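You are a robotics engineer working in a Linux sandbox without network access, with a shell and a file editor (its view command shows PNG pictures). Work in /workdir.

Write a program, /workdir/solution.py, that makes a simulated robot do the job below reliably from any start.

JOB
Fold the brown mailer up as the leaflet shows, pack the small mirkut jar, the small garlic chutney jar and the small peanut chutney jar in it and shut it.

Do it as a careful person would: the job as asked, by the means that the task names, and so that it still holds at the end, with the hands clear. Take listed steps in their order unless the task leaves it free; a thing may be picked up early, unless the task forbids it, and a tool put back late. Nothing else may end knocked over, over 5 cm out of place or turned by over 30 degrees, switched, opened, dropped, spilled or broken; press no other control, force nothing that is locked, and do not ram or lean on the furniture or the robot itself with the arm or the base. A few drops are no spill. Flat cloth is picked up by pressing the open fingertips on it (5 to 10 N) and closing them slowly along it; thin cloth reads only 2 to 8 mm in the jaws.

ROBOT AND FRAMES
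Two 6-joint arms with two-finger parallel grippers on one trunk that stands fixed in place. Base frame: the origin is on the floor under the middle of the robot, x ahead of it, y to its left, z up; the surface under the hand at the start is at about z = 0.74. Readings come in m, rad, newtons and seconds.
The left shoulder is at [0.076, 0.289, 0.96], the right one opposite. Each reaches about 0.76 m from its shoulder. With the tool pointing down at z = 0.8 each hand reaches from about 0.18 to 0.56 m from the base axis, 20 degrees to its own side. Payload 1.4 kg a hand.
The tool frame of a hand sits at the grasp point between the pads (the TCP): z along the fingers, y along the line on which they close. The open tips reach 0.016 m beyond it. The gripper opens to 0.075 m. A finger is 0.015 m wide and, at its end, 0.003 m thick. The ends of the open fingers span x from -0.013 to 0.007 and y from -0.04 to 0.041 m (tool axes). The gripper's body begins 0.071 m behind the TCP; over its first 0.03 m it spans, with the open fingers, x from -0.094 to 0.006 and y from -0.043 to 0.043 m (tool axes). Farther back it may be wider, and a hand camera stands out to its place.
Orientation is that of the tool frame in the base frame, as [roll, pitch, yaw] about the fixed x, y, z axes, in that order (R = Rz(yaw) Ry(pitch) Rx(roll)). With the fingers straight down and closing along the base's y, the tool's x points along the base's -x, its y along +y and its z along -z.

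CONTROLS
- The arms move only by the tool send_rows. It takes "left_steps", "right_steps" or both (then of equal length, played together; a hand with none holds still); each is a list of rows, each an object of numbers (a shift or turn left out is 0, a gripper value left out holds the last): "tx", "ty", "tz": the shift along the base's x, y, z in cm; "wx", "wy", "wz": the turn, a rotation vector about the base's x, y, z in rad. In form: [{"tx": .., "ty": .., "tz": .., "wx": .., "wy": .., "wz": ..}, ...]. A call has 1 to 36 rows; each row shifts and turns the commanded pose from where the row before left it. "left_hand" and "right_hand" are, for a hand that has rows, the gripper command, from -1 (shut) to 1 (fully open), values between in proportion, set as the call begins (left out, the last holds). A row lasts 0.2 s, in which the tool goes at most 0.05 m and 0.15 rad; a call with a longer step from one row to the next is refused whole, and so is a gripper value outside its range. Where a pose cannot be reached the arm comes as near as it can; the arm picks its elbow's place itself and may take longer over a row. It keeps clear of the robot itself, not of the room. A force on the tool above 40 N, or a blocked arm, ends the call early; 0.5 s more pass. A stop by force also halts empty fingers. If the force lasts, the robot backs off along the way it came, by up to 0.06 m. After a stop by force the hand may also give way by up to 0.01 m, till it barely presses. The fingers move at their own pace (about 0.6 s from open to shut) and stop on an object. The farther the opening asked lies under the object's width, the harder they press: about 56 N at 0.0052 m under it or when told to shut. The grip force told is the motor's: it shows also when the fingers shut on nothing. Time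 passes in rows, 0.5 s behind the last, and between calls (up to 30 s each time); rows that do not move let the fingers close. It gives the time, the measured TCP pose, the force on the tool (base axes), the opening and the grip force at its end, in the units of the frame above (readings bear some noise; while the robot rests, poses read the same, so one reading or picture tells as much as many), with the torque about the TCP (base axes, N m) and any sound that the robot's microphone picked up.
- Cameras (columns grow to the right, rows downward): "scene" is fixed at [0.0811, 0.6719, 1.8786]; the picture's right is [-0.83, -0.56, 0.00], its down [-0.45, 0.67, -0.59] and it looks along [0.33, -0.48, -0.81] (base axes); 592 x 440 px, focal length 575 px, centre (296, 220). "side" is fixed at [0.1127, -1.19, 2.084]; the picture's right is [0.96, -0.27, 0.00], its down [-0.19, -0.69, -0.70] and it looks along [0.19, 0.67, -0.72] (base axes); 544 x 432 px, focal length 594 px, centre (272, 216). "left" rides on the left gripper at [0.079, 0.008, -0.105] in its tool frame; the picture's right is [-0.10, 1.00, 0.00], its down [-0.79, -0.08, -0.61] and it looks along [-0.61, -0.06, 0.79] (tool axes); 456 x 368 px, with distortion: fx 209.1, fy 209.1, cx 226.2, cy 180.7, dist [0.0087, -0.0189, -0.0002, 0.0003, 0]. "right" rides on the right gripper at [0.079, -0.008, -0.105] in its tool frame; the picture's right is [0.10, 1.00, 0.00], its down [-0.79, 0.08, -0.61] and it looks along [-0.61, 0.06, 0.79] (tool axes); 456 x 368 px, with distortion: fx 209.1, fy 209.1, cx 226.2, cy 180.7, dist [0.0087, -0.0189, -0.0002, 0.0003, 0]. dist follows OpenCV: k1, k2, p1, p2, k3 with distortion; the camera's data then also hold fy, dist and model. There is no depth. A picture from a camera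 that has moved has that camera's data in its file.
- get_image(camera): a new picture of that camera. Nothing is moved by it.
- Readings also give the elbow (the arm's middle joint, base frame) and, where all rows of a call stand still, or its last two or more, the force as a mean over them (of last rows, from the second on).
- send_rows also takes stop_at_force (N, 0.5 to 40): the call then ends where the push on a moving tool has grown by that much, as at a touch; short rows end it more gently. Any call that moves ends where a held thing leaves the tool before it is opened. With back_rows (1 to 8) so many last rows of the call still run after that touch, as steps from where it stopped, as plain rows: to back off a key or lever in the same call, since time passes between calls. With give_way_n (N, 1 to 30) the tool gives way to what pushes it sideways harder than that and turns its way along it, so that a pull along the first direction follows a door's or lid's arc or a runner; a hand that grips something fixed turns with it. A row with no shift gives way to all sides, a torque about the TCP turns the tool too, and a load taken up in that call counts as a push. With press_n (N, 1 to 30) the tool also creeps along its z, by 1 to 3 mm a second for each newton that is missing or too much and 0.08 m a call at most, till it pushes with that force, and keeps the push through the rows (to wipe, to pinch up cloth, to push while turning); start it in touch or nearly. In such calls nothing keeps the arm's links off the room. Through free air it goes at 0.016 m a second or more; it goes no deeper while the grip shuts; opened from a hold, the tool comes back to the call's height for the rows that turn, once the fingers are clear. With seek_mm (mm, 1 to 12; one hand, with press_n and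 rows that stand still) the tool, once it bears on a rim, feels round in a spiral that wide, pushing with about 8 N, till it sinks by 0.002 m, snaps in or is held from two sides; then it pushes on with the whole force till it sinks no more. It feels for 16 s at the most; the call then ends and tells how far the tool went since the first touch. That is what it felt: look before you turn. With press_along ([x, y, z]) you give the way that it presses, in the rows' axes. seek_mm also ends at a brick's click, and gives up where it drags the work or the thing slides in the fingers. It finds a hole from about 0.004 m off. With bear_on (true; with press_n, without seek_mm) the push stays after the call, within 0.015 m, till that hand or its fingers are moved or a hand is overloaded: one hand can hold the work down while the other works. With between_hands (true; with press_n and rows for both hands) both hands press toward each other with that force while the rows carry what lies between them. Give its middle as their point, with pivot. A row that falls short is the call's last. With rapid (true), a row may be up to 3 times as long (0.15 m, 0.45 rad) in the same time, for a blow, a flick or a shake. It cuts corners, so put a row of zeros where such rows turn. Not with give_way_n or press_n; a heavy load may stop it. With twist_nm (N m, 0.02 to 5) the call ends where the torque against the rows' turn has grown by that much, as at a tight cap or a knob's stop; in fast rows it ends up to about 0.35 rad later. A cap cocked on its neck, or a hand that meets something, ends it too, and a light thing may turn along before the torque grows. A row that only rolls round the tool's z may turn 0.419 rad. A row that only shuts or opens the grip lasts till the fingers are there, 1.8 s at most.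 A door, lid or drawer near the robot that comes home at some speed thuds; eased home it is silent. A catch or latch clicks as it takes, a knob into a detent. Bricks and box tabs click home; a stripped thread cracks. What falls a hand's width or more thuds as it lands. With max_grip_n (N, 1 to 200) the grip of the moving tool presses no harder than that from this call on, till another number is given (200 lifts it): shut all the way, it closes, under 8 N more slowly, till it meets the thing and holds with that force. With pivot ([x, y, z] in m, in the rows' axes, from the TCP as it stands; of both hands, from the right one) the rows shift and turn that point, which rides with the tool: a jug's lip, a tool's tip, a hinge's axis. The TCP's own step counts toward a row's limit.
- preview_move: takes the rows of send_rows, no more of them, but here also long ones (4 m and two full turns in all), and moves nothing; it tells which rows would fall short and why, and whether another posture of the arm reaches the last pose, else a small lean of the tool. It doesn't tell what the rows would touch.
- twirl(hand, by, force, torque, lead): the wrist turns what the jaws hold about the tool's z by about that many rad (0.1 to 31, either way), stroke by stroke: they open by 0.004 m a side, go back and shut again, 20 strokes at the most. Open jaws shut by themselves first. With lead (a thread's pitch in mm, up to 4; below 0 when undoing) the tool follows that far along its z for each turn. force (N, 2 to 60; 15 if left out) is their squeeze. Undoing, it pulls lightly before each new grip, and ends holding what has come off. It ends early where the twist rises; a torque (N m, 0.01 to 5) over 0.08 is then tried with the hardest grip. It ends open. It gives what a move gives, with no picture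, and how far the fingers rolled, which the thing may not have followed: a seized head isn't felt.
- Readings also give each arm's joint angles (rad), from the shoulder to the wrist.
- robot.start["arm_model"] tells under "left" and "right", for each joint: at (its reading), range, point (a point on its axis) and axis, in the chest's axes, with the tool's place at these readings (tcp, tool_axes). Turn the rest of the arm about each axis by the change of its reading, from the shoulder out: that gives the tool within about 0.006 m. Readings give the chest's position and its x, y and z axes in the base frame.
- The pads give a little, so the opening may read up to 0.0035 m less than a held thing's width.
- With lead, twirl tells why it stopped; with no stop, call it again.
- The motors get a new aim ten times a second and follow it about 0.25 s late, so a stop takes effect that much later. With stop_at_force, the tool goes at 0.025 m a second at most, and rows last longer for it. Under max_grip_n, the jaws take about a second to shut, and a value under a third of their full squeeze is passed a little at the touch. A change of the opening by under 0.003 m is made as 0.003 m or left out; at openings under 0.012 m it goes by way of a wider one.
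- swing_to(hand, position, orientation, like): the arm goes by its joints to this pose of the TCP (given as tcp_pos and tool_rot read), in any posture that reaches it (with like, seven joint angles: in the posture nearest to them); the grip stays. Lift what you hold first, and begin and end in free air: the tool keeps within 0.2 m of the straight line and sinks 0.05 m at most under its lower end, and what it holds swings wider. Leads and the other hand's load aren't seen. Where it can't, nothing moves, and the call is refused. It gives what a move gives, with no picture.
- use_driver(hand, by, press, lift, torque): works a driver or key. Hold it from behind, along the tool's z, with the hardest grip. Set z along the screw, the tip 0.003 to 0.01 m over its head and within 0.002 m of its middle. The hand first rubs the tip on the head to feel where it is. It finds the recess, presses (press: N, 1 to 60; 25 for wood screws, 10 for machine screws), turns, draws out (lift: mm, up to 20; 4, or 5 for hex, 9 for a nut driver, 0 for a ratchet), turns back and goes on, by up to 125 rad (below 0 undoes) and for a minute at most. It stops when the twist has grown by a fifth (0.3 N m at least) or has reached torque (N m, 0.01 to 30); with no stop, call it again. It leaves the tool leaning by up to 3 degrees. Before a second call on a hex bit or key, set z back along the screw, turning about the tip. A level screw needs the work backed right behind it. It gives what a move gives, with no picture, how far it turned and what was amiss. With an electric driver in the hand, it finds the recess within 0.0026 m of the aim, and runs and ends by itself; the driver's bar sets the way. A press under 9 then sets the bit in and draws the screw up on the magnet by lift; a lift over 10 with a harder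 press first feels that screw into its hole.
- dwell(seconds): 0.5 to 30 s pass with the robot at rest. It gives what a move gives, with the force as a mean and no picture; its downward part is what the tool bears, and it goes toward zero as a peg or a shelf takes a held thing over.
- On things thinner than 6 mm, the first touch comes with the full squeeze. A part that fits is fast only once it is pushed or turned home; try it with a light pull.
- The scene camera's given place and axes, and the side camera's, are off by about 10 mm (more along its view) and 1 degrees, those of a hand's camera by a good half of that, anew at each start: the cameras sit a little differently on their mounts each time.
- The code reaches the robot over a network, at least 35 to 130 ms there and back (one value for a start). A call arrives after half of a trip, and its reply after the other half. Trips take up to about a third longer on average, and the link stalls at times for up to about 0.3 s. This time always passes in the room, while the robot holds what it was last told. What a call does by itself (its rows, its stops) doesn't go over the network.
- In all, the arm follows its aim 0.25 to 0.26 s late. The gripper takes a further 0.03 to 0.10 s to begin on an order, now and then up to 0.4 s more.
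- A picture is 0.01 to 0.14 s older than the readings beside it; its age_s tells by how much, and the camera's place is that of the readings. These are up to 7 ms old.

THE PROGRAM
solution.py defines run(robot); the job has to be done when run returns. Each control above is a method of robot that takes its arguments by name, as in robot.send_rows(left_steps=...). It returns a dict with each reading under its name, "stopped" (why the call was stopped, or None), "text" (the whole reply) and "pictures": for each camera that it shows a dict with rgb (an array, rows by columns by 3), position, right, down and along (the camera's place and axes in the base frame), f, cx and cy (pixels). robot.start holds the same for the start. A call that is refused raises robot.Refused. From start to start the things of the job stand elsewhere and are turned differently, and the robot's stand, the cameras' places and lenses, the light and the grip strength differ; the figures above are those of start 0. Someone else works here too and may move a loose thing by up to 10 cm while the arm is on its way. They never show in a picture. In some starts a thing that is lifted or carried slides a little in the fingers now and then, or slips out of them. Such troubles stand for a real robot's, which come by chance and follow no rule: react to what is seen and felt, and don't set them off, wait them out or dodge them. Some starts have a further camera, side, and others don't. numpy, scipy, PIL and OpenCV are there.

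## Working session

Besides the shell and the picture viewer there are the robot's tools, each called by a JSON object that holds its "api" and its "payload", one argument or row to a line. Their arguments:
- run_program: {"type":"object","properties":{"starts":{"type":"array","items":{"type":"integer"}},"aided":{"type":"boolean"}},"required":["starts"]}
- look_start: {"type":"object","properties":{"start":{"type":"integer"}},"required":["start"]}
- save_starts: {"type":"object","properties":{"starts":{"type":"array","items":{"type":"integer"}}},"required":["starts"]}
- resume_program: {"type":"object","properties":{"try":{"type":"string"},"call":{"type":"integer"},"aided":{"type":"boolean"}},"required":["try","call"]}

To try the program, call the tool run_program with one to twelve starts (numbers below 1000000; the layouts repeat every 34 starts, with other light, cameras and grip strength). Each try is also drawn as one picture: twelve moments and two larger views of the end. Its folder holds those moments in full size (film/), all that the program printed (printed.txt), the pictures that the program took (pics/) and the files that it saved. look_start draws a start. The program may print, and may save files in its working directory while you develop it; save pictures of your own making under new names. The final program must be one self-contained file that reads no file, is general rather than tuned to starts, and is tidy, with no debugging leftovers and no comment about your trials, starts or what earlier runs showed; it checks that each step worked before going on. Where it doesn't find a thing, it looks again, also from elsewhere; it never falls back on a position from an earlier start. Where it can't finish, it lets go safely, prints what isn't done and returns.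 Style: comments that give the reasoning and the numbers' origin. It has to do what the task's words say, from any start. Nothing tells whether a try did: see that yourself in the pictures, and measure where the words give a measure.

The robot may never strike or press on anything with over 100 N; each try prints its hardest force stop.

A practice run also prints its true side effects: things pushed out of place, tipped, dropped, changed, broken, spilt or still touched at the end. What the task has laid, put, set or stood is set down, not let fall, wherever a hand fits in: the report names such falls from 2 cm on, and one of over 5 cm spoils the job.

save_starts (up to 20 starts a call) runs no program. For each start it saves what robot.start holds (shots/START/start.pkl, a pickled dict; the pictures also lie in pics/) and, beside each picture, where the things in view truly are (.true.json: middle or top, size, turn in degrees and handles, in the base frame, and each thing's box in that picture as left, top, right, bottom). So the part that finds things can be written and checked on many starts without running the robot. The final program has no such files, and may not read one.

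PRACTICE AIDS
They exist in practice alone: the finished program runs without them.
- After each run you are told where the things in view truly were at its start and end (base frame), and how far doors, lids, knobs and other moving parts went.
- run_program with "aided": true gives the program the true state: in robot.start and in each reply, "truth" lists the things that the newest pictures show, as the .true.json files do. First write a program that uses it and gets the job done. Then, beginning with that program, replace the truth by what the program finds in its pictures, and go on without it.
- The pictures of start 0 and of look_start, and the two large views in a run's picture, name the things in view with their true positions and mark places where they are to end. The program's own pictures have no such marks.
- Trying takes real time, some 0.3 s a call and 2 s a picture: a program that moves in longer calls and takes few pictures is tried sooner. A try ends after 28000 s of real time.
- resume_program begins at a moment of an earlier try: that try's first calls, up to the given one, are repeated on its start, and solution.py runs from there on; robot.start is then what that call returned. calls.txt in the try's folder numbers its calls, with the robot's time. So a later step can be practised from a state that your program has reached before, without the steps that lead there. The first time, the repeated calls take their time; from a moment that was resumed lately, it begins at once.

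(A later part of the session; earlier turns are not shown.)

{"api": "run_program", "payload": {
  "starts": [110,112,113,114,115,116,117,118],
  "aided": true
}}

```text
start 110: the program ran to its end; ended at 952 s after 910 calls; force stops 0; side effects: none; picture: runs/092_start110/film.png
truly, at the start (base frame, m): brown mailer middle [0.462, 0.09, 0.741], turned -133.0 degrees; small mirkut jar middle [0.405, -0.251, 0.766], turned -99.0 degrees; brown mailer inside top [0.465, 0.088, 0.743], turned -133.0 degrees; small garlic chutney jar middle [0.476, -0.291, 0.766], turned -99.0 degrees; small peanut chutney jar middle [0.548, -0.331, 0.766], turned -99.0 degrees; brown mailer right front ear middle [0.315, 0.064, 0.741], turned to -0.0 degrees (shut 90.0, open 0.0); brown mailer right wall top middle [0.346, -0.033, 0.741], turned to 0.0 degrees (shut 90.0, open 0.0); brown mailer right outer wall middle [0.371, -0.006, 0.741], turned to -0.0 degrees (shut 90.0, open 0.0); brown mailer right inner wall middle [0.321, -0.059, 0.741], turned to 0.0 degrees (shut 90.0, open 0.0); brown mailer front wall middle [0.396, 0.152, 0.741], turned to 0.0 degrees (shut 90.0, open 0.0); rice tin middle [0.415, -0.635, 0.762], turned -90.0 degrees; brown mailer right back ear middle [0.444, -0.058, 0.741], turned to 0.0 degrees (shut 90.0, open 0.0); brown mailer back wall middle [0.527, 0.029, 0.741], turned to -0.0 degrees (shut 90.0, open 0.0); brown mailer left front ear middle [0.479, 0.239, 0.741], turned to -0.0 degrees (shut 90.0, open 0.0); brown mailer right lid wing middle [0.515, -0.113, 0.741], turned to 0.0 degrees (shut 90.0, open 0.0); brown mailer left outer wall middle [0.552, 0.187, 0.741], turned to -0.0 degrees (shut 90.0, open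 0.0)
truly, at the end (base frame, m): brown mailer middle [0.429, 0.135, 0.741], turned -85.0 degrees; small mirkut jar middle [0.427, 0.188, 0.765], turned -12.0 degrees; brown mailer inside top [0.433, 0.135, 0.743], turned -85.0 degrees; small garlic chutney jar middle [0.429, 0.136, 0.765], turned -3.0 degrees; small peanut chutney jar middle [0.434, 0.088, 0.765], turned -3.0 degrees; rice tin middle [0.415, -0.635, 0.762], turned -90.0 degrees; brown mailer left wall top middle [0.421, 0.23, 0.809], turned to 89.2 degrees (shut 90.0, open 0.0); jar tray middle [0.476, -0.291, 0.747], turned -29.0 degrees; brown mailer left front ear middle [0.389, 0.227, 0.774], turned to 89.5 degrees (shut 90.0, open 0.0); brown mailer left outer wall middle [0.421, 0.233, 0.775], turned to 89.6 degrees (shut 90.0, open 0.0); brown mailer left inner wall middle [0.421, 0.226, 0.776], turned to 90.2 degrees (shut 90.0, open 0.0); brown mailer left lid wing middle [0.423, 0.218, 0.782], turned to 99.2 degrees (shut 90.0, open 0.0); brown mailer left back ear middle [0.452, 0.233, 0.773], turned to 89.5 degrees (shut 90.0, open 0.0); top lunch tin middle [0.555, -0.635, 0.762], turned -90.0 degrees; brown mailer front wall middle [0.373, 0.13, 0.775], turned to 89.2 degrees (shut 90.0, open 0.0); brown mailer lid middle [0.43, 0.135, 0.806], turned to 91.2 degrees (shut 90.0, open 0.0)
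truly, parts that move: brown mailer right front ear turns from 90 (shut) to 0 (open) degrees: -0 at the start, -27.9 to 143.9 on the way, 89.5 at the end; brown mailer right wall top turns from 90 (shut) to 0 (open) degrees: 0 at the start, 0 to 96 on the way, 88.2 at the end; brown mailer right outer wall turns from 90 (shut) to 0 (open) degrees: -0 at the start, -0.1 to 90.4 on the way, 89.6 at the end; brown mailer right inner wall turns from 90 (shut) to 0 (open) degrees: 0 at the start, 0 to 111 on the way, 91.2 at the end; brown mailer front wall turns from 90 (shut) to 0 (open) degrees: 0 at the start, -0.8 to 147 on the way, 89.2 at the end; brown mailer right back ear turns from 90 (shut) to 0 (open) degrees: 0 at the start, -30.5 to 139.3 on the way, 89.5 at the end; brown mailer back wall turns from 90 (shut) to 0 (open) degrees: -0 at the start, -0 to 148.8 on the way, 91.1 at the end; brown mailer left front ear turns from 90 (shut) to 0 (open) degrees: -0 at the start, -27.9 to 144.2 on the way, 89.5 at the end
0.] E[ 1.5  2.  -1.9] g0.0
[932] in: (430,135,0) y5 t0 L=71 rW=96 lW=101 T=104
    l tip[-41.3  11.3  87.6] lag[-21.8   9.2 -17. ][2. 6. 1.] E[-2.4  1.5 -0.6] g58.0
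[936] pressed: (429,135,0) y5 t0 L=91 rW=96 lW=99 T=88
    l tip[-54.3  15.5  66.4] lag[-33.   16.5 -22.2][4. 7. 1.] E[-2.   0.6 -5.2] g57.8
[941] released: (429,135,0) y5 t0 L=91 rW~96 lW=99 T=88
LOC [944] shut: (428,121,4) ERR[ 3.8 -1.4 -0.4] L91 T88
   jars [(array([ 2.6, 53. , 25. ]), 0), (array([ 0.1,  1. , 25. ]), 0), (array([  0.9, -47.3,  25. ]), 0)]
== closed call 905
   tray [ 457.5 -306.7] -32 err [-7.6 -1.  -1.5]
DONE

start 112: the program ran to its end; ended at 996 s after 1031 calls; force stops 0; side effects: none; picture: runs/092_start112/film.png
truly, at the start (base frame, m): brown mailer middle [0.471, 0.095, 0.741], turned -120.0 degrees; small mirkut jar middle [0.618, -0.3, 0.766], turned -26.0 degrees; brown mailer inside top [0.474, 0.093, 0.743], turned -120.0 degrees; small garlic chutney jar middle [0.678, -0.243, 0.766], turned -26.0 degrees; small peanut chutney jar middle [0.737, -0.187, 0.766], turned -26.0 degrees; brown mailer right front ear middle [0.334, 0.034, 0.741], turned to -0.0 degrees (shut 90.0, open 0.0); brown mailer front wall middle [0.393, 0.139, 0.741], turned to 0.0 degrees (shut 90.0, open 0.0); brown mailer right outer wall middle [0.406, -0.02, 0.741], turned to -0.0 degrees (shut 90.0, open 0.0); brown mailer right inner wall middle [0.369, -0.084, 0.741], turned to 0.0 degrees (shut 90.0, open 0.0); brown mailer right wall top middle [0.387, -0.052, 0.741], turned to 0.0 degrees (shut 90.0, open 0.0); brown mailer left front ear middle [0.454, 0.243, 0.741], turned to -0.0 degrees (shut 90.0, open 0.0); brown mailer right back ear middle [0.488, -0.054, 0.741], turned to 0.0 degrees (shut 90.0, open 0.0); brown mailer back wall middle [0.549, 0.05, 0.741], turned to -0.0 degrees (shut 90.0, open 0.0);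 brown mailer left outer wall middle [0.536, 0.209, 0.741], turned to -0.0 degrees (shut 90.0, open 0.0); brown mailer left wall top middle [0.555, 0.241, 0.741], turned to 0.0 degrees (shut 90.0, open 0.0); brown mailer right lid wing middle [0.571, -0.091, 0.741], turned to 0.0 degrees (shut 90.0, open 0.0)
truly, at the end (base frame, m): brown mailer middle [0.429, 0.133, 0.741], turned -86.0 degrees; brown mailer inside top [0.433, 0.134, 0.743], turned -86.0 degrees; small garlic chutney jar middle [0.428, 0.132, 0.765], turned 68.0 degrees; small peanut chutney jar middle [0.43, 0.085, 0.765], turned 61.0 degrees; rice tin middle [0.465, -0.585, 0.762], turned -90.0 degrees; brown mailer left wall top middle [0.423, 0.228, 0.809], turned to 86.0 degrees (shut 90.0, open 0.0); brown mailer left front ear middle [0.391, 0.226, 0.774], turned to 89.5 degrees (shut 90.0, open 0.0); brown mailer left outer wall middle [0.423, 0.232, 0.775], turned to 89.6 degrees (shut 90.0, open 0.0); brown mailer left inner wall middle [0.423, 0.225, 0.776], turned to 93.4 degrees (shut 90.0, open 0.0); brown mailer left lid wing middle [0.425, 0.217, 0.782], turned to 97.7 degrees (shut 90.0, open 0.0); brown mailer left back ear middle [0.453, 0.23, 0.773], turned to 89.5 degrees (shut 90.0, open 0.0); brown mailer front wall middle [0.372, 0.13, 0.775], turned to 89.2 degrees (shut 90.0, open 0.0); brown mailer lid middle [0.429, 0.133, 0.806], turned to 91.3 degrees (shut 90.0, open 0.0); brown mailer tuck flap middle [0.375, 0.13, 0.774], turned to 88.3 degrees (shut 90.0, open 0.0); top lunch tin middle [0.605, -0.585, 0.762], turned -90.0 degrees; brown mailer back wall middle [0.484, 0.137, 0.775], turned to 91.1 degrees (shut 90.0, open 0.0)
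truly, parts that move: brown mailer right front ear turns from 90 (shut) to 0 (open) degrees: -0 at the start, -27.9 to 144.8 on the way, 89.5 at the end; brown mailer front wall turns from 90 (shut) to 0 (open) degrees: 0 at the start, 0 to 147.1 on the way, 89.2 at the end; brown mailer right outer wall turns from 90 (shut) to 0 (open) degrees: -0 at the start, -0.2 to 90.4 on the way, 89.6 at the end; brown mailer right inner wall turns from 90 (shut) to 0 (open) degrees: 0 at the start, 0 to 109.9 on the way, 90.6 at the end; brown mailer right wall top turns from 90 (shut) to 0 (open) degrees: 0 at the start, 0 to 98.6 on the way, 88.8 at the end; brown mailer left front ear turns from 90 (shut) to 0 (open) degrees: -0 at the start, -27.9 to 144.4 on the way, 89.5 at the end; brown mailer right back ear turns from 90 (shut) to 0 (open) degrees: 0 at the start, -26.8 to 141.2 on the way, 89.5 at the end; brown mailer back wall turns from 90 (shut) to 0 (open) degrees: -0 at the start, -0 to 147.3 on the way, 91.1 at the end
 (429,133,0) y4 t0 L~91 rW=97 lW~98 T~88
    r tip[ 164.2 -349.8   11.3] lag[-2.9 -2.  -1.6][-0.  1. -0.] E[ 1.6  0.8 -0.8] g2.2
[985] drag: (429,133,0) y4 t0 L~91 rW=97 lW~98 T~88
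    r tip[ 190.1 -344.4   10.7] lag[-2.  0. -1.][-0.  1.  0.] E[ 1.5  1.1 -0.9] g2.2
[986] drag: (429,133,0) y4 t0 L~91 rW=97 lW~98 T~88
    r tip[ 191.2 -344.4   11.3] lag[-3.1  0.  -1.6][-0.  1.  0.] E[ 1.   1.  -0.9] g2.2
[986] drag: (429,133,0) y4 t0 L~91 rW=97 lW~98 T~88
    r tip[ 190.9 -344.4   10.7] lag[-2.8 -0.  -1.1][-0.  1. -0.] E[ 0.4  0.9 -0.8] g2.2
   tray [ 666.3 -259.7] 44 err [-1.6 -2.5 -0.1]
DONE

start 113: the program ran to its end; ended at 1042 s after 1081 calls; force stops 1, the hardest at 40 N; side effects: none; picture: runs/092_start113/film.png
truly, at the start (base frame, m): brown mailer middle [0.494, 0.239, 0.741], turned -79.0 degrees; small mirkut jar middle [0.415, -0.104, 0.766], turned -149.0 degrees; brown mailer inside top [0.498, 0.239, 0.743], turned -79.0 degrees; small garlic chutney jar middle [0.43, -0.185, 0.766], turned -149.0 degrees; small peanut chutney jar middle [0.445, -0.265, 0.766], turned -149.0 degrees; brown mailer right front ear middle [0.429, 0.105, 0.741], turned to -0.0 degrees (shut 90.0, open 0.0); brown mailer front wall middle [0.406, 0.222, 0.741], turned to 0.0 degrees (shut 90.0, open 0.0); jar tray middle [0.43, -0.185, 0.747], turned -79.0 degrees; brown mailer right outer wall middle [0.518, 0.109, 0.741], turned to -0.0 degrees (shut 90.0, open 0.0); brown mailer left front ear middle [0.385, 0.341, 0.741], turned to -0.0 degrees (shut 90.0, open 0.0); brown mailer right wall top middle [0.525, 0.073, 0.741], turned to 0.0 degrees (shut 90.0, open 0.0); brown mailer right inner wall middle [0.531, 0.037, 0.741], turned to 0.0 degrees (shut 90.0, open 0.0); brown mailer left outer wall middle [0.47, 0.369, 0.741], turned to -0.0 degrees (shut 90.0, open 0.0); brown mailer right back ear middle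 [0.603, 0.137, 0.741], turned to 0.0 degrees (shut 90.0, open 0.0); brown mailer back wall middle [0.582, 0.255, 0.741], turned to -0.0 degrees (shut 90.0, open 0.0); brown mailer left wall top middle [0.463, 0.405, 0.741], turned to 0.0 degrees (shut 90.0, open 0.0)
truly, at the end (base frame, m): brown mailer middle [0.44, 0.122, 0.741], turned -87.0 degrees; small mirkut jar middle [0.438, 0.169, 0.765], turned -96.0 degrees; brown mailer inside top [0.444, 0.122, 0.743], turned -87.0 degrees; small garlic chutney jar middle [0.44, 0.121, 0.765], turned -85.0 degrees; small peanut chutney jar middle [0.443, 0.073, 0.765], turned -78.0 degrees; rice tin middle [0.415, -0.535, 0.762], turned -90.0 degrees; brown mailer left wall top middle [0.435, 0.217, 0.809], turned to 90.4 degrees (shut 90.0, open 0.0); brown mailer left front ear middle [0.403, 0.216, 0.774], turned to 89.5 degrees (shut 90.0, open 0.0); brown mailer left outer wall middle [0.435, 0.221, 0.775], turned to 89.6 degrees (shut 90.0, open 0.0); brown mailer left inner wall middle [0.435, 0.213, 0.776], turned to 89.0 degrees (shut 90.0, open 0.0); brown mailer left lid wing middle [0.437, 0.206, 0.782], turned to 96.8 degrees (shut 90.0, open 0.0); brown mailer left back ear middle [0.466, 0.219, 0.773], turned to 89.5 degrees (shut 90.0, open 0.0); top lunch tin middle [0.555, -0.535, 0.762], turned -90.0 degrees; jar tray middle [0.431, -0.183, 0.747], turned -81.0 degrees; brown mailer front wall middle [0.383, 0.119, 0.775], turned to 89.3 degrees (shut 90.0, open 0.0); brown mailer lid middle [0.44, 0.122, 0.806], turned to 91.3 degrees (shut 90.0, open 0.0)
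truly, parts that move: brown mailer right front ear turns from 90 (shut) to 0 (open) degrees: -0 at the start, -29.6 to 144.8 on the way, 89.5 at the end; brown mailer front wall turns from 90 (shut) to 0 (open) degrees: 0 at the start, 0 to 147.5 on the way, 89.3 at the end; brown mailer right outer wall turns from 90 (shut) to 0 (open) degrees: -0 at the start, -0 to 90.4 on the way, 89.6 at the end; brown mailer left front ear turns from 90 (shut) to 0 (open) degrees: -0 at the start, -29.6 to 144.2 on the way, 89.5 at the end; brown mailer right wall top turns from 90 (shut) to 0 (open) degrees: 0 at the start, 0 to 98.9 on the way, 88.9 at the end; brown mailer right inner wall turns from 90 (shut) to 0 (open) degrees: 0 at the start, 0 to 109.9 on the way, 90.5 at the end; brown mailer left outer wall turns from 90 (shut) to 0 (open) degrees: -0 at the start, -0.6 to 90.4 on the way, 89.6 at the end; brown mailer right back ear turns from 90 (shut) to 0 (open) degrees: 0 at the start, -25.4 to 145.8 on the way, 89.5 at the end
] drag: (440,122,0) y3 t0 L=91 rW=97 lW~97 T=88
    r tip[ -67.  -306.5    5.7] lag[1.1 1.3 0.5][-0. -0.  1.] E[-1.5  0.8 -0.8] g2.4
[1029] drag: (440,122,0) y3 t0 L=91 rW=97 lW~97 T=88
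    r tip[ -86.3 -302.6    5.7] lag[1.5 0.3 0.5][-0. -0.  1.] E[-1.3  0.7 -0.8] g2.4
[1030] drag: (440,122,0) y3 t0 L=91 rW=97 lW~97 T=88
    r tip[ -87.1 -302.9    5.4] lag[2.3 0.6 0.9][-0. -1.  1.] E[-1.1  0.8 -0.7] g2.4
[1031] drag: (440,122,0) y3 t0 L=91 rW=97 lW~97 T=88
    r tip[ -86.7 -302.8    5.5] lag[1.9 0.5 0.8][-0. -0.  1.] E[-1.   0.8 -0.7] g2.4
   tray [ 422. -178.] -80 err [-2.  -1.   0.5]
DONE

start 114: the program ran to its end; ended at 980 s after 940 calls; force stops 1, the hardest at 40 N; side effects: none; picture: runs/092_start114/film.png
truly, at the start (base frame, m): brown mailer middle [0.41, 0.161, 0.741], turned -121.0 degrees; small mirkut jar middle [0.569, -0.143, 0.766], turned -169.0 degrees; brown mailer inside top [0.413, 0.159, 0.743], turned -121.0 degrees; small garlic chutney jar middle [0.556, -0.224, 0.766], turned -169.0 degrees; small peanut chutney jar middle [0.542, -0.305, 0.766], turned -169.0 degrees; brown mailer front wall middle [0.332, 0.206, 0.741], turned to 0.0 degrees (shut 90.0, open 0.0); brown mailer right front ear middle [0.272, 0.102, 0.741], turned to -0.0 degrees (shut 90.0, open 0.0); brown mailer right outer wall middle [0.343, 0.047, 0.741], turned to -0.0 degrees (shut 90.0, open 0.0); brown mailer back wall middle [0.487, 0.115, 0.741], turned to -0.0 degrees (shut 90.0, open 0.0); brown mailer left front ear middle [0.394, 0.309, 0.741], turned to -0.0 degrees (shut 90.0, open 0.0); brown mailer left outer wall middle [0.477, 0.274, 0.741], turned to -0.0 degrees (shut 90.0, open 0.0); brown mailer right wall top middle [0.324, 0.015, 0.741], turned to 0.0 degrees (shut 90.0, open 0.0); brown mailer right back ear middle [0.425, 0.012, 0.741], turned to 0.0 degrees (shut 90.0, open 0.0);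 brown mailer left wall top middle [0.495, 0.306, 0.741], turned to 0.0 degrees (shut 90.0, open 0.0); brown mailer left back ear middle [0.547, 0.219, 0.741], turned to 0.0 degrees (shut 90.0, open 0.0); brown mailer right inner wall middle [0.305, -0.016, 0.741], turned to 0.0 degrees (shut 90.0, open 0.0)
truly, at the end (base frame, m): brown mailer middle [0.437, 0.123, 0.741], turned -89.0 degrees; brown mailer inside top [0.441, 0.123, 0.743], turned -89.0 degrees; small garlic chutney jar middle [0.437, 0.119, 0.765], turned -78.0 degrees; small peanut chutney jar middle [0.438, 0.071, 0.765], turned -71.0 degrees; rice tin middle [0.365, -0.585, 0.762], turned -90.0 degrees; brown mailer left wall top middle [0.436, 0.218, 0.809], turned to 88.4 degrees (shut 90.0, open 0.0); top lunch tin middle [0.505, -0.585, 0.762], turned -90.0 degrees; brown mailer left front ear middle [0.404, 0.217, 0.774], turned to 89.5 degrees (shut 90.0, open 0.0); brown mailer left outer wall middle [0.435, 0.221, 0.775], turned to 89.6 degrees (shut 90.0, open 0.0); brown mailer left inner wall middle [0.436, 0.214, 0.776], turned to 90.9 degrees (shut 90.0, open 0.0); brown mailer left lid wing middle [0.437, 0.206, 0.782], turned to 98.1 degrees (shut 90.0, open 0.0); brown mailer left back ear middle [0.466, 0.218, 0.773], turned to 89.5 degrees (shut 90.0, open 0.0); brown mailer front wall middle [0.38, 0.122, 0.775], turned to 89.2 degrees (shut 90.0, open 0.0); brown mailer tuck flap middle [0.383, 0.122, 0.774], turned to 88.4 degrees (shut 90.0, open 0.0); brown mailer lid middle [0.438, 0.123, 0.806], turned to 91.2 degrees (shut 90.0, open 0.0); jar tray middle [0.558, -0.224, 0.747], turned -99.0 degrees
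truly, parts that move: brown mailer front wall turns from 90 (shut) to 0 (open) degrees: 0 at the start, -0.7 to 148.4 on the way, 89.2 at the end; brown mailer right front ear turns from 90 (shut) to 0 (open) degrees: -0 at the start, -33.5 to 144.5 on the way, 89.5 at the end; brown mailer right outer wall turns from 90 (shut) to 0 (open) degrees: -0 at the start, -0 to 90.4 on the way, 89.6 at the end; brown mailer back wall turns from 90 (shut) to 0 (open) degrees: -0 at the start, -0 to 147 on the way, 91.1 at the end; brown mailer left front ear turns from 90 (shut) to 0 (open) degrees: -0 at the start, -33.5 to 144.7 on the way, 89.5 at the end; brown mailer left outer wall turns from 90 (shut) to 0 (open) degrees: -0 at the start, -0 to 90.3 on the way, 89.6 at the end; brown mailer right wall top turns from 90 (shut) to 0 (open) degrees: 0 at the start, 0 to 96 on the way, 89.5 at the end; brown mailer right back ear turns from 90 (shut) to 0 (open) degrees: 0 at the start, -25.9 to 142.4 on the way, 89.5 at the end
6] drag: (437,123,0) y1 t0 L~91 rW=96 lW~98 T~88
    r tip[  65.6 -354.     5.7] lag[-0.2  0.5  0.5][ 1.  0. -0.] E[-0.1  1.2 -0.8] g2.4
[967] drag: (437,123,0) y1 t0 L=91 rW=96 lW~98 T~88
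    r tip[  60.1 -329.6    5.9] lag[1.3 1.6 0.4][ 1.  0. -0.] E[ 0.2  1.6 -1. ] g2.4
[968] drag: (437,123,0) y1 t0 L=91 rW=96 lW~98 T~88
    r tip[  60.2 -329.6    5.8] lag[1.2 1.6 0.5][ 1.  0. -0.] E[ 0.3  1.8 -0.9] g2.4
[969] drag: (437,123,0) y1 t0 L=91 rW=96 lW~98 T~88
    r tip[  60.  -329.4    5.7] lag[1.4 1.4 0.6][ 1.  0. -0.] E[ 0.4  2.  -0.9] g2.4
   tray [ 547.7 -220.5] -99 err [1.8 2.1 0.3]
DONE

start 115: the program ran to its end; ended at 970 s after 1047 calls; force stops 0; side effects: none; picture: runs/092_start115/film.png
truly, at the start (base frame, m): brown mailer middle [0.353, 0.22, 0.741], turned -26.0 degrees; small mirkut jar middle [0.263, -0.163, 0.766], turned -83.0 degrees; brown mailer inside top [0.354, 0.224, 0.743], turned -26.0 degrees; small garlic chutney jar middle [0.343, -0.181, 0.766], turned -83.0 degrees; small peanut chutney jar middle [0.423, -0.2, 0.766], turned -83.0 degrees; brown mailer front wall middle [0.313, 0.14, 0.741], turned to 0.0 degrees (shut 90.0, open 0.0); brown mailer right front ear middle [0.421, 0.087, 0.741], turned to -0.0 degrees (shut 90.0, open 0.0); brown mailer right outer wall middle [0.471, 0.161, 0.741], turned to -0.0 degrees (shut 90.0, open 0.0); brown mailer back wall middle [0.393, 0.301, 0.741], turned to -0.0 degrees (shut 90.0, open 0.0); brown mailer left front ear middle [0.206, 0.194, 0.741], turned to -0.0 degrees (shut 90.0, open 0.0); brown mailer right wall top middle [0.504, 0.145, 0.741], turned to 0.0 degrees (shut 90.0, open 0.0); brown mailer left outer wall middle [0.234, 0.279, 0.741], turned to -0.0 degrees (shut 90.0, open 0.0); brown mailer right back ear middle [0.499, 0.246, 0.741], turned to 0.0 degrees (shut 90.0, open 0.0); rice tin middle [0.315, -0.585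, 0.762], turned -90.0 degrees; brown mailer right inner wall middle [0.536, 0.129, 0.741], turned to 0.0 degrees (shut 90.0, open 0.0); brown mailer left wall top middle [0.201, 0.295, 0.741], turned to -0.0 degrees (shut 90.0, open 0.0)
truly, at the end (base frame, m): brown mailer middle [0.411, 0.13, 0.741], turned -86.0 degrees; small mirkut jar middle [0.271, -0.169, 0.766], turned -81.0 degrees; brown mailer inside top [0.415, 0.131, 0.743], turned -86.0 degrees; small garlic chutney jar middle [0.351, -0.185, 0.766], turned -81.0 degrees; small peanut chutney jar middle [0.432, -0.2, 0.766], turned -81.0 degrees; rice tin middle [0.315, -0.585, 0.762], turned -90.0 degrees; top lunch tin middle [0.455, -0.585, 0.762], turned -90.0 degrees; brown mailer left lid wing middle [0.461, 0.246, 0.863], turned to -0.9 degrees (shut 90.0, open 0.0); brown mailer left wall top middle [0.405, 0.225, 0.809], turned to 89.6 degrees (shut 90.0, open 0.0); brown mailer left front ear middle [0.373, 0.223, 0.774], turned to 89.5 degrees (shut 90.0, open 0.0); brown mailer left outer wall middle [0.405, 0.229, 0.775], turned to 89.6 degrees (shut 90.0, open 0.0); brown mailer left inner wall middle [0.405, 0.222, 0.776], turned to 89.8 degrees (shut 90.0, open 0.0); brown mailer left back ear middle [0.437, 0.227, 0.774], turned to 89.5 degrees (shut 90.0, open 0.0); jar tray middle [0.351, -0.185, 0.747], turned -11.0 degrees; brown mailer tuck flap middle [0.467, 0.134, 0.948], turned to -0.5 degrees (shut 90.0, open 0.0); brown mailer front wall middle [0.354, 0.127, 0.775], turned to 89.0 degrees (shut 90.0, open 0.0)
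truly, parts that move: brown mailer front wall turns from 90 (shut) to 0 (open) degrees: 0 at the start, -0.8 to 147.3 on the way, 89 at the end; brown mailer right front ear turns from 90 (shut) to 0 (open) degrees: -0 at the start, -28.5 to 144.2 on the way, 89.5 at the end; brown mailer right outer wall turns from 90 (shut) to 0 (open) degrees: -0 at the start, -0 to 90.3 on the way, 89.6 at the end; brown mailer back wall turns from 90 (shut) to 0 (open) degrees: -0 at the start, -0 to 148.8 on the way, 89.3 at the end; brown mailer left front ear turns from 90 (shut) to 0 (open) degrees: -0 at the start, -28.5 to 145.6 on the way, 89.5 at the end; brown mailer right wall top turns from 90 (shut) to 0 (open) degrees: 0 at the start, 0 to 99 on the way, 88.9 at the end; brown mailer left outer wall turns from 90 (shut) to 0 (open) degrees: -0 at the start, -0.2 to 90.4 on the way, 89.6 at the end; brown mailer right back ear turns from 90 (shut) to 0 (open) degrees: 0 at the start, -30.4 to 143.1 on the way, 89.5 at the end
=89 B=89 rfe=90 lfe~90 rbe=90 lbe~90 rO=90 rT=89 rI=90 lO~90 lT~90 lI~90
    r tip[ -64.5 -252.8    6.6] lag[ 0.9  1.2 -0.4][-1. -0.  0.] E[ 0.6  3.1 -1.3] g2.4
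[960] drag: (411,130,0) y4 t0 F=89 B=89 rfe=90 lfe~90 rbe=90 lbe~90 rO=90 rT=89 rI=90 lO~90 lT~90 lI~90
    r tip[ -64.4 -252.4    6.6] lag[ 0.7  0.8 -0.3][-1. -0.  0.] E[ 0.6  3.2 -1.3] g2.4
[960] drag: (411,130,0) y4 t0 F=89 B=89 rfe=90 lfe~90 rbe=90 lbe~90 rO=90 rT=89 rI=90 lO~90 lT~90 lI~90
    r tip[ -64.2 -251.9    6.6] lag[ 0.6  0.3 -0.3][-1. -0.  0.] E[ 0.7  3.2 -1.2] g2.4
   tray [ 352.5 -193.3] -12 err [-4.7 -0.4  0.2]
DONE

start 116: the program ran to its end; ended at 1051 s after 1052 calls; force stops 0; side effects: none; picture: runs/092_start116/film.png
truly, at the start (base frame, m): brown mailer middle [0.378, 0.208, 0.741], turned -72.0 degrees; small mirkut jar middle [0.411, -0.312, 0.766], turned 23.0 degrees; brown mailer inside top [0.382, 0.209, 0.743], turned -72.0 degrees; small garlic chutney jar middle [0.406, -0.23, 0.766], turned 23.0 degrees; small peanut chutney jar middle [0.402, -0.148, 0.766], turned 23.0 degrees; brown mailer right front ear middle [0.33, 0.067, 0.741], turned to -0.0 degrees (shut 90.0, open 0.0); brown mailer front wall middle [0.293, 0.181, 0.741], turned to 0.0 degrees (shut 90.0, open 0.0); brown mailer right outer wall middle [0.418, 0.082, 0.741], turned to -0.0 degrees (shut 90.0, open 0.0); brown mailer right wall top middle [0.429, 0.047, 0.741], turned to 0.0 degrees (shut 90.0, open 0.0); rice tin middle [0.365, -0.585, 0.762], turned -90.0 degrees; brown mailer right inner wall middle [0.44, 0.012, 0.741], turned to 0.0 degrees (shut 90.0, open 0.0); brown mailer left front ear middle [0.258, 0.296, 0.741], turned to -0.0 degrees (shut 90.0, open 0.0); brown mailer right back ear middle [0.499, 0.12, 0.741], turned to 0.0 degrees (shut 90.0, open 0.0); brown mailer back wall middle [0.464, 0.235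, 0.741], turned to -0.0 degrees (shut 90.0, open 0.0); brown mailer left outer wall middle [0.339, 0.334, 0.741], turned to -0.0 degrees (shut 90.0, open 0.0); brown mailer left wall top middle [0.328, 0.369, 0.741], turned to 0.0 degrees (shut 90.0, open 0.0)
truly, at the end (base frame, m): brown mailer middle [0.429, 0.114, 0.741], turned -90.0 degrees; small mirkut jar middle [0.43, 0.16, 0.765], turned 125.0 degrees; brown mailer inside top [0.433, 0.114, 0.743], turned -90.0 degrees; small garlic chutney jar middle [0.427, 0.112, 0.765], turned 116.0 degrees; small peanut chutney jar middle [0.427, 0.065, 0.765], turned 101.0 degrees; rice tin middle [0.365, -0.585, 0.762], turned -90.0 degrees; brown mailer left wall top middle [0.43, 0.209, 0.809], turned to 88.7 degrees (shut 90.0, open 0.0); brown mailer left front ear middle [0.398, 0.209, 0.774], turned to 89.5 degrees (shut 90.0, open 0.0); brown mailer left outer wall middle [0.43, 0.212, 0.775], turned to 89.6 degrees (shut 90.0, open 0.0); top lunch tin middle [0.505, -0.585, 0.762], turned -90.0 degrees; brown mailer left inner wall middle [0.43, 0.205, 0.776], turned to 90.7 degrees (shut 90.0, open 0.0); brown mailer left lid wing middle [0.431, 0.197, 0.782], turned to 97.8 degrees (shut 90.0, open 0.0); brown mailer left back ear middle [0.46, 0.209, 0.773], turned to 89.5 degrees (shut 90.0, open 0.0); jar tray middle [0.409, -0.228, 0.747], turned 92.0 degrees; brown mailer front wall middle [0.372, 0.114, 0.775], turned to 89.2 degrees (shut 90.0, open 0.0); brown mailer lid middle [0.429, 0.114, 0.806], turned to 91.3 degrees (shut 90.0, open 0.0)
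truly, parts that move: brown mailer right front ear turns from 90 (shut) to 0 (open) degrees: -0 at the start, -34.6 to 144.5 on the way, 89.5 at the end; brown mailer front wall turns from 90 (shut) to 0 (open) degrees: 0 at the start, -0.7 to 148.6 on the way, 89.2 at the end; brown mailer right outer wall turns from 90 (shut) to 0 (open) degrees: -0 at the start, -0 to 90.3 on the way, 89.6 at the end; brown mailer right wall top turns from 90 (shut) to 0 (open) degrees: 0 at the start, 0 to 90.7 on the way, 89.5 at the end; brown mailer right inner wall turns from 90 (shut) to 0 (open) degrees: 0 at the start, 0 to 111.9 on the way, 89.9 at the end; brown mailer left front ear turns from 90 (shut) to 0 (open) degrees: -0 at the start, -34.6 to 144.7 on the way, 89.5 at the end; brown mailer right back ear turns from 90 (shut) to 0 (open) degrees: 0 at the start, -25.8 to 135.3 on the way, 89.5 at the end; brown mailer back wall turns from 90 (shut) to 0 (open) degrees: -0 at the start, -0 to 147 on the way, 91.1 at the end
14,0) y0 t0 L~91 rW=98 lW~98 T~88
    r tip[ -60.2 -351.1    6.4] lag[-1.1  1.  -0.2][ 0. -1.  0.] E[-2.3  2.1 -1. ] g2.4
[1039] drag: (429,114,0) y0 t0 L~91 rW=98 lW~98 T=88
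    r tip[ -82.6 -336.6    6.7] lag[ 0.3  0.1 -0.4][ 0. -1. -0.] E[-2.   1.9 -1.3] g2.4
[1040] drag: (429,114,0) y0 t0 L~91 rW=98 lW~98 T=88
    r tip[ -83.  -336.7    6.5] lag[ 0.7  0.2 -0.3][ 0. -1. -0.] E[-1.9  1.9 -1.2] g2.4
[1040] drag: (429,114,0) y0 t0 L~91 rW=98 lW~98 T=88
    r tip[ -83.5 -336.5    6.4] lag[ 1.2  0.  -0.2][ 0. -1. -0.] E[-1.7  1.8 -1.2] g2.4
   tray [ 408.3 -215.8] -86 err [-2.7  0.2  0.3]
DONE

start 117: the program ran to its end; ended at 1069 s after 1112 calls; force stops 1, the hardest at 49 N; side effects: none; picture: runs/092_start117/film.png
truly, at the start (base frame, m): brown mailer middle [0.465, 0.346, 0.741], turned -73.0 degrees; small mirkut jar middle [0.604, -0.235, 0.766], turned 35.0 degrees; brown mailer inside top [0.468, 0.347, 0.743], turned -73.0 degrees; small garlic chutney jar middle [0.583, -0.156, 0.766], turned 35.0 degrees; small peanut chutney jar middle [0.563, -0.076, 0.766], turned 35.0 degrees; brown mailer right front ear middle [0.414, 0.205, 0.741], turned to -0.0 degrees (shut 90.0, open 0.0); brown mailer front wall middle [0.379, 0.32, 0.741], turned to 0.0 degrees (shut 90.0, open 0.0); brown mailer right outer wall middle [0.503, 0.219, 0.741], turned to -0.0 degrees (shut 90.0, open 0.0); brown mailer right wall top middle [0.513, 0.184, 0.741], turned to 0.0 degrees (shut 90.0, open 0.0); brown mailer right inner wall middle [0.524, 0.149, 0.741], turned to 0.0 degrees (shut 90.0, open 0.0); rice tin middle [0.415, -0.535, 0.762], turned -90.0 degrees; brown mailer left front ear middle [0.345, 0.435, 0.741], turned to -0.0 degrees (shut 90.0, open 0.0); brown mailer right back ear middle [0.584, 0.256, 0.741], turned to 0.0 degrees (shut 90.0, open 0.0); brown mailer back wall middle [0.551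, 0.372, 0.741], turned to -0.0 degrees (shut 90.0, open 0.0); brown mailer left outer wall middle [0.426, 0.472, 0.741], turned to -0.0 degrees (shut 90.0, open 0.0); brown mailer left wall top middle [0.416, 0.508, 0.741], turned to 0.0 degrees (shut 90.0, open 0.0)
truly, at the end (base frame, m): brown mailer middle [0.433, 0.127, 0.741], turned -86.0 degrees; small mirkut jar middle [0.43, 0.177, 0.765], turned 105.0 degrees; brown mailer inside top [0.437, 0.127, 0.743], turned -86.0 degrees; small garlic chutney jar middle [0.433, 0.127, 0.765], turned 101.0 degrees; small peanut chutney jar middle [0.437, 0.079, 0.765], turned 89.0 degrees; rice tin middle [0.415, -0.535, 0.762], turned -90.0 degrees; brown mailer left wall top middle [0.426, 0.222, 0.808], turned to 92.9 degrees (shut 90.0, open 0.0); brown mailer left front ear middle [0.394, 0.22, 0.774], turned to 89.5 degrees (shut 90.0, open 0.0); brown mailer left outer wall middle [0.426, 0.225, 0.775], turned to 89.6 degrees (shut 90.0, open 0.0); brown mailer left inner wall middle [0.426, 0.218, 0.775], turned to 86.4 degrees (shut 90.0, open 0.0); brown mailer left lid wing middle [0.428, 0.21, 0.782], turned to 98.7 degrees (shut 90.0, open 0.0); top lunch tin middle [0.555, -0.535, 0.762], turned -90.0 degrees; brown mailer left back ear middle [0.457, 0.224, 0.773], turned to 89.5 degrees (shut 90.0, open 0.0); brown mailer lid middle [0.433, 0.127, 0.806], turned to 91.2 degrees (shut 90.0, open 0.0); brown mailer front wall middle [0.376, 0.123, 0.775], turned to 89.3 degrees (shut 90.0, open 0.0); brown mailer tuck flap middle [0.379, 0.123, 0.774], turned to 88.4 degrees (shut 90.0, open 0.0)
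truly, parts that move: brown mailer right front ear turns from 90 (shut) to 0 (open) degrees: -0 at the start, -30.6 to 144.6 on the way, 89.5 at the end; brown mailer front wall turns from 90 (shut) to 0 (open) degrees: 0 at the start, 0 to 147.7 on the way, 89.3 at the end; brown mailer right outer wall turns from 90 (shut) to 0 (open) degrees: -0 at the start, -0 to 90.4 on the way, 89.6 at the end; brown mailer right wall top turns from 90 (shut) to 0 (open) degrees: 0 at the start, 0 to 98.8 on the way, 88.9 at the end; brown mailer right inner wall turns from 90 (shut) to 0 (open) degrees: 0 at the start, 0 to 111.6 on the way, 90.5 at the end; brown mailer left front ear turns from 90 (shut) to 0 (open) degrees: -0 at the start, -30.6 to 145.1 on the way, 89.5 at the end; brown mailer right back ear turns from 90 (shut) to 0 (open) degrees: 0 at the start, -27.8 to 142.8 on the way, 89.5 at the end; brown mailer back wall turns from 90 (shut) to 0 (open) degrees: -0 at the start, -0 to 148 on the way, 91.1 at the end
2
[1056] drag: (433,127,0) y4 t0 L=91 rW=97 lW~99 T=88
    r tip[  67.4 -303.8    6.1] lag[0.5 0.7 0.2][0. 0. 1.] E[ 0.4  1.3 -1. ] g2.4
[1056] drag: (433,127,0) y4 t0 L=91 rW=97 lW~99 T=88
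    r tip[  72.  -294.1    5.5] lag[1.1 2.  0.8][0. 0. 1.] E[ 0.5  1.7 -0.9] g2.4
[1057] drag: (433,127,0) y4 t0 L=91 rW=97 lW~99 T=88
    r tip[  72.3 -292.4    5.7] lag[0.9 0.3 0.6][0. 0. 1.] E[ 0.5  1.5 -0.9] g2.2
[1058] drag: (433,127,0) y4 t0 L=91 rW=97 lW~99 T=88
    r tip[  72.2 -291.7    5.9] lag[ 0.9 -0.4  0.4][0. 0. 0.] E[ 0.7  1.3 -0.9] g2.2
   tray [ 579.2 -159.2] 105 err [-1.2 -3.3  1. ]
DONE

start 118: the program ran to its end; ended at 895 s after 841 calls; force stops 1, the hardest at 40 N; side effects: none; picture: runs/092_start118/film.png
truly, at the start (base frame, m): brown mailer middle [0.365, 0.115, 0.741], turned -94.0 degrees; small mirkut jar middle [0.497, -0.322, 0.766], turned 100.0 degrees; brown mailer inside top [0.369, 0.115, 0.743], turned -94.0 degrees; small garlic chutney jar middle [0.416, -0.308, 0.766], turned 100.0 degrees; small peanut chutney jar middle [0.335, -0.295, 0.766], turned 100.0 degrees; brown mailer right front ear middle [0.267, 0.002, 0.741], turned to -0.0 degrees (shut 90.0, open 0.0); jar tray middle [0.416, -0.308, 0.747], turned 170.0 degrees; brown mailer right outer wall middle [0.355, -0.016, 0.741], turned to -0.0 degrees (shut 90.0, open 0.0); brown mailer front wall middle [0.275, 0.122, 0.741], turned to 0.0 degrees (shut 90.0, open 0.0); brown mailer right wall top middle [0.352, -0.053, 0.741], turned to 0.0 degrees (shut 90.0, open 0.0); brown mailer right inner wall middle [0.349, -0.089, 0.741], turned to 0.0 degrees (shut 90.0, open 0.0); brown mailer right back ear middle [0.444, -0.011, 0.741], turned to 0.0 degrees (shut 90.0, open 0.0); brown mailer back wall middle [0.455, 0.108, 0.741], turned to -0.0 degrees (shut 90.0, open 0.0); brown mailer left front ear middle [0.286, 0.242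, 0.741], turned to -0.0 degrees (shut 90.0, open 0.0); brown mailer left outer wall middle [0.375, 0.247, 0.741], turned to -0.0 degrees (shut 90.0, open 0.0); brown mailer right lid wing middle [0.534, -0.01, 0.741], turned to 0.0 degrees (shut 90.0, open 0.0)
truly, at the end (base frame, m): brown mailer middle [0.444, 0.107, 0.741], turned -93.0 degrees; small mirkut jar middle [0.45, 0.156, 0.765], turned -173.0 degrees; brown mailer inside top [0.448, 0.107, 0.743], turned -93.0 degrees; small garlic chutney jar middle [0.444, 0.107, 0.765], turned -173.0 degrees; small peanut chutney jar middle [0.444, 0.06, 0.765], turned -176.0 degrees; rice tin middle [0.315, -0.685, 0.762], turned -90.0 degrees; jar tray middle [0.416, -0.308, 0.747], turned 170.0 degrees; brown mailer left wall top middle [0.449, 0.202, 0.809], turned to 88.9 degrees (shut 90.0, open 0.0); brown mailer left front ear middle [0.417, 0.203, 0.774], turned to 89.5 degrees (shut 90.0, open 0.0); brown mailer left outer wall middle [0.449, 0.205, 0.775], turned to 89.6 degrees (shut 90.0, open 0.0); brown mailer left inner wall middle [0.449, 0.198, 0.776], turned to 90.5 degrees (shut 90.0, open 0.0); brown mailer left lid wing middle [0.449, 0.19, 0.782], turned to 99.1 degrees (shut 90.0, open 0.0); brown mailer left back ear middle [0.479, 0.2, 0.773], turned to 89.5 degrees (shut 90.0, open 0.0); top lunch tin middle [0.455, -0.685, 0.762], turned -90.0 degrees; brown mailer front wall middle [0.387, 0.109, 0.775], turned to 89.3 degrees (shut 90.0, open 0.0); brown mailer tuck flap middle [0.39, 0.109, 0.774], turned to 88.3 degrees (shut 90.0, open 0.0)
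truly, parts that move: brown mailer right front ear turns from 90 (shut) to 0 (open) degrees: -0 at the start, -26.1 to 143.7 on the way, 89.5 at the end; brown mailer right outer wall turns from 90 (shut) to 0 (open) degrees: -0 at the start, -0 to 90.4 on the way, 89.6 at the end; brown mailer front wall turns from 90 (shut) to 0 (open) degrees: 0 at the start, -0.6 to 145.9 on the way, 89.3 at the end; brown mailer right wall top turns from 90 (shut) to 0 (open) degrees: 0 at the start, 0 to 97.8 on the way, 89.9 at the end; brown mailer right inner wall turns from 90 (shut) to 0 (open) degrees: 0 at the start, 0 to 111.3 on the way, 89.4 at the end; brown mailer right back ear turns from 90 (shut) to 0 (open) degrees: 0 at the start, -27.8 to 140.4 on the way, 89.5 at the end; brown mailer back wall turns from 90 (shut) to 0 (open) degrees: -0 at the start, -0 to 147.7 on the way, 91.1 at the end; brown mailer left front ear turns from 90 (shut) to 0 (open) degrees: -0 at the start, -26.1 to 144.8 on the way, 89.5 at the end
] E[ 1.   1.  -0.6] g0.0
[875] in: (444,107,0) y-3 t0 L=70 rW=97 lW=99 T=104
    l tip[-40.3  12.4  89.4] lag[-22.6   6.8 -18.1][1. 6. 1.] E[-1.8  0.5 -1.8] g58.1
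[879] pressed: (444,107,0) y-3 t0 L=91 rW=97 lW=99 T=88
    l tip[-58.2  17.3  65.8] lag[-28.9  12.2 -21.1][3. 6. 1.] E[-1.5 -0.  -6.2] g58.1
[885] released: (444,107,0) y-3 t0 L=91 rW~97 lW=99 T=88
LOC [887] shut: (435,124,-1) ERR[ 3.6 -0.4  0.7] L91 T88>112
   jars [(array([ 3.4, 49.2, 25. ]), 0), (array([ 0.,  0., 25.]), 0), (array([  2.5, -46.9,  25. ]), 0)]
== closed call 836
   tray [ 424. -291.] 173 err [-1.4  0.4  0.8]
DONE
```

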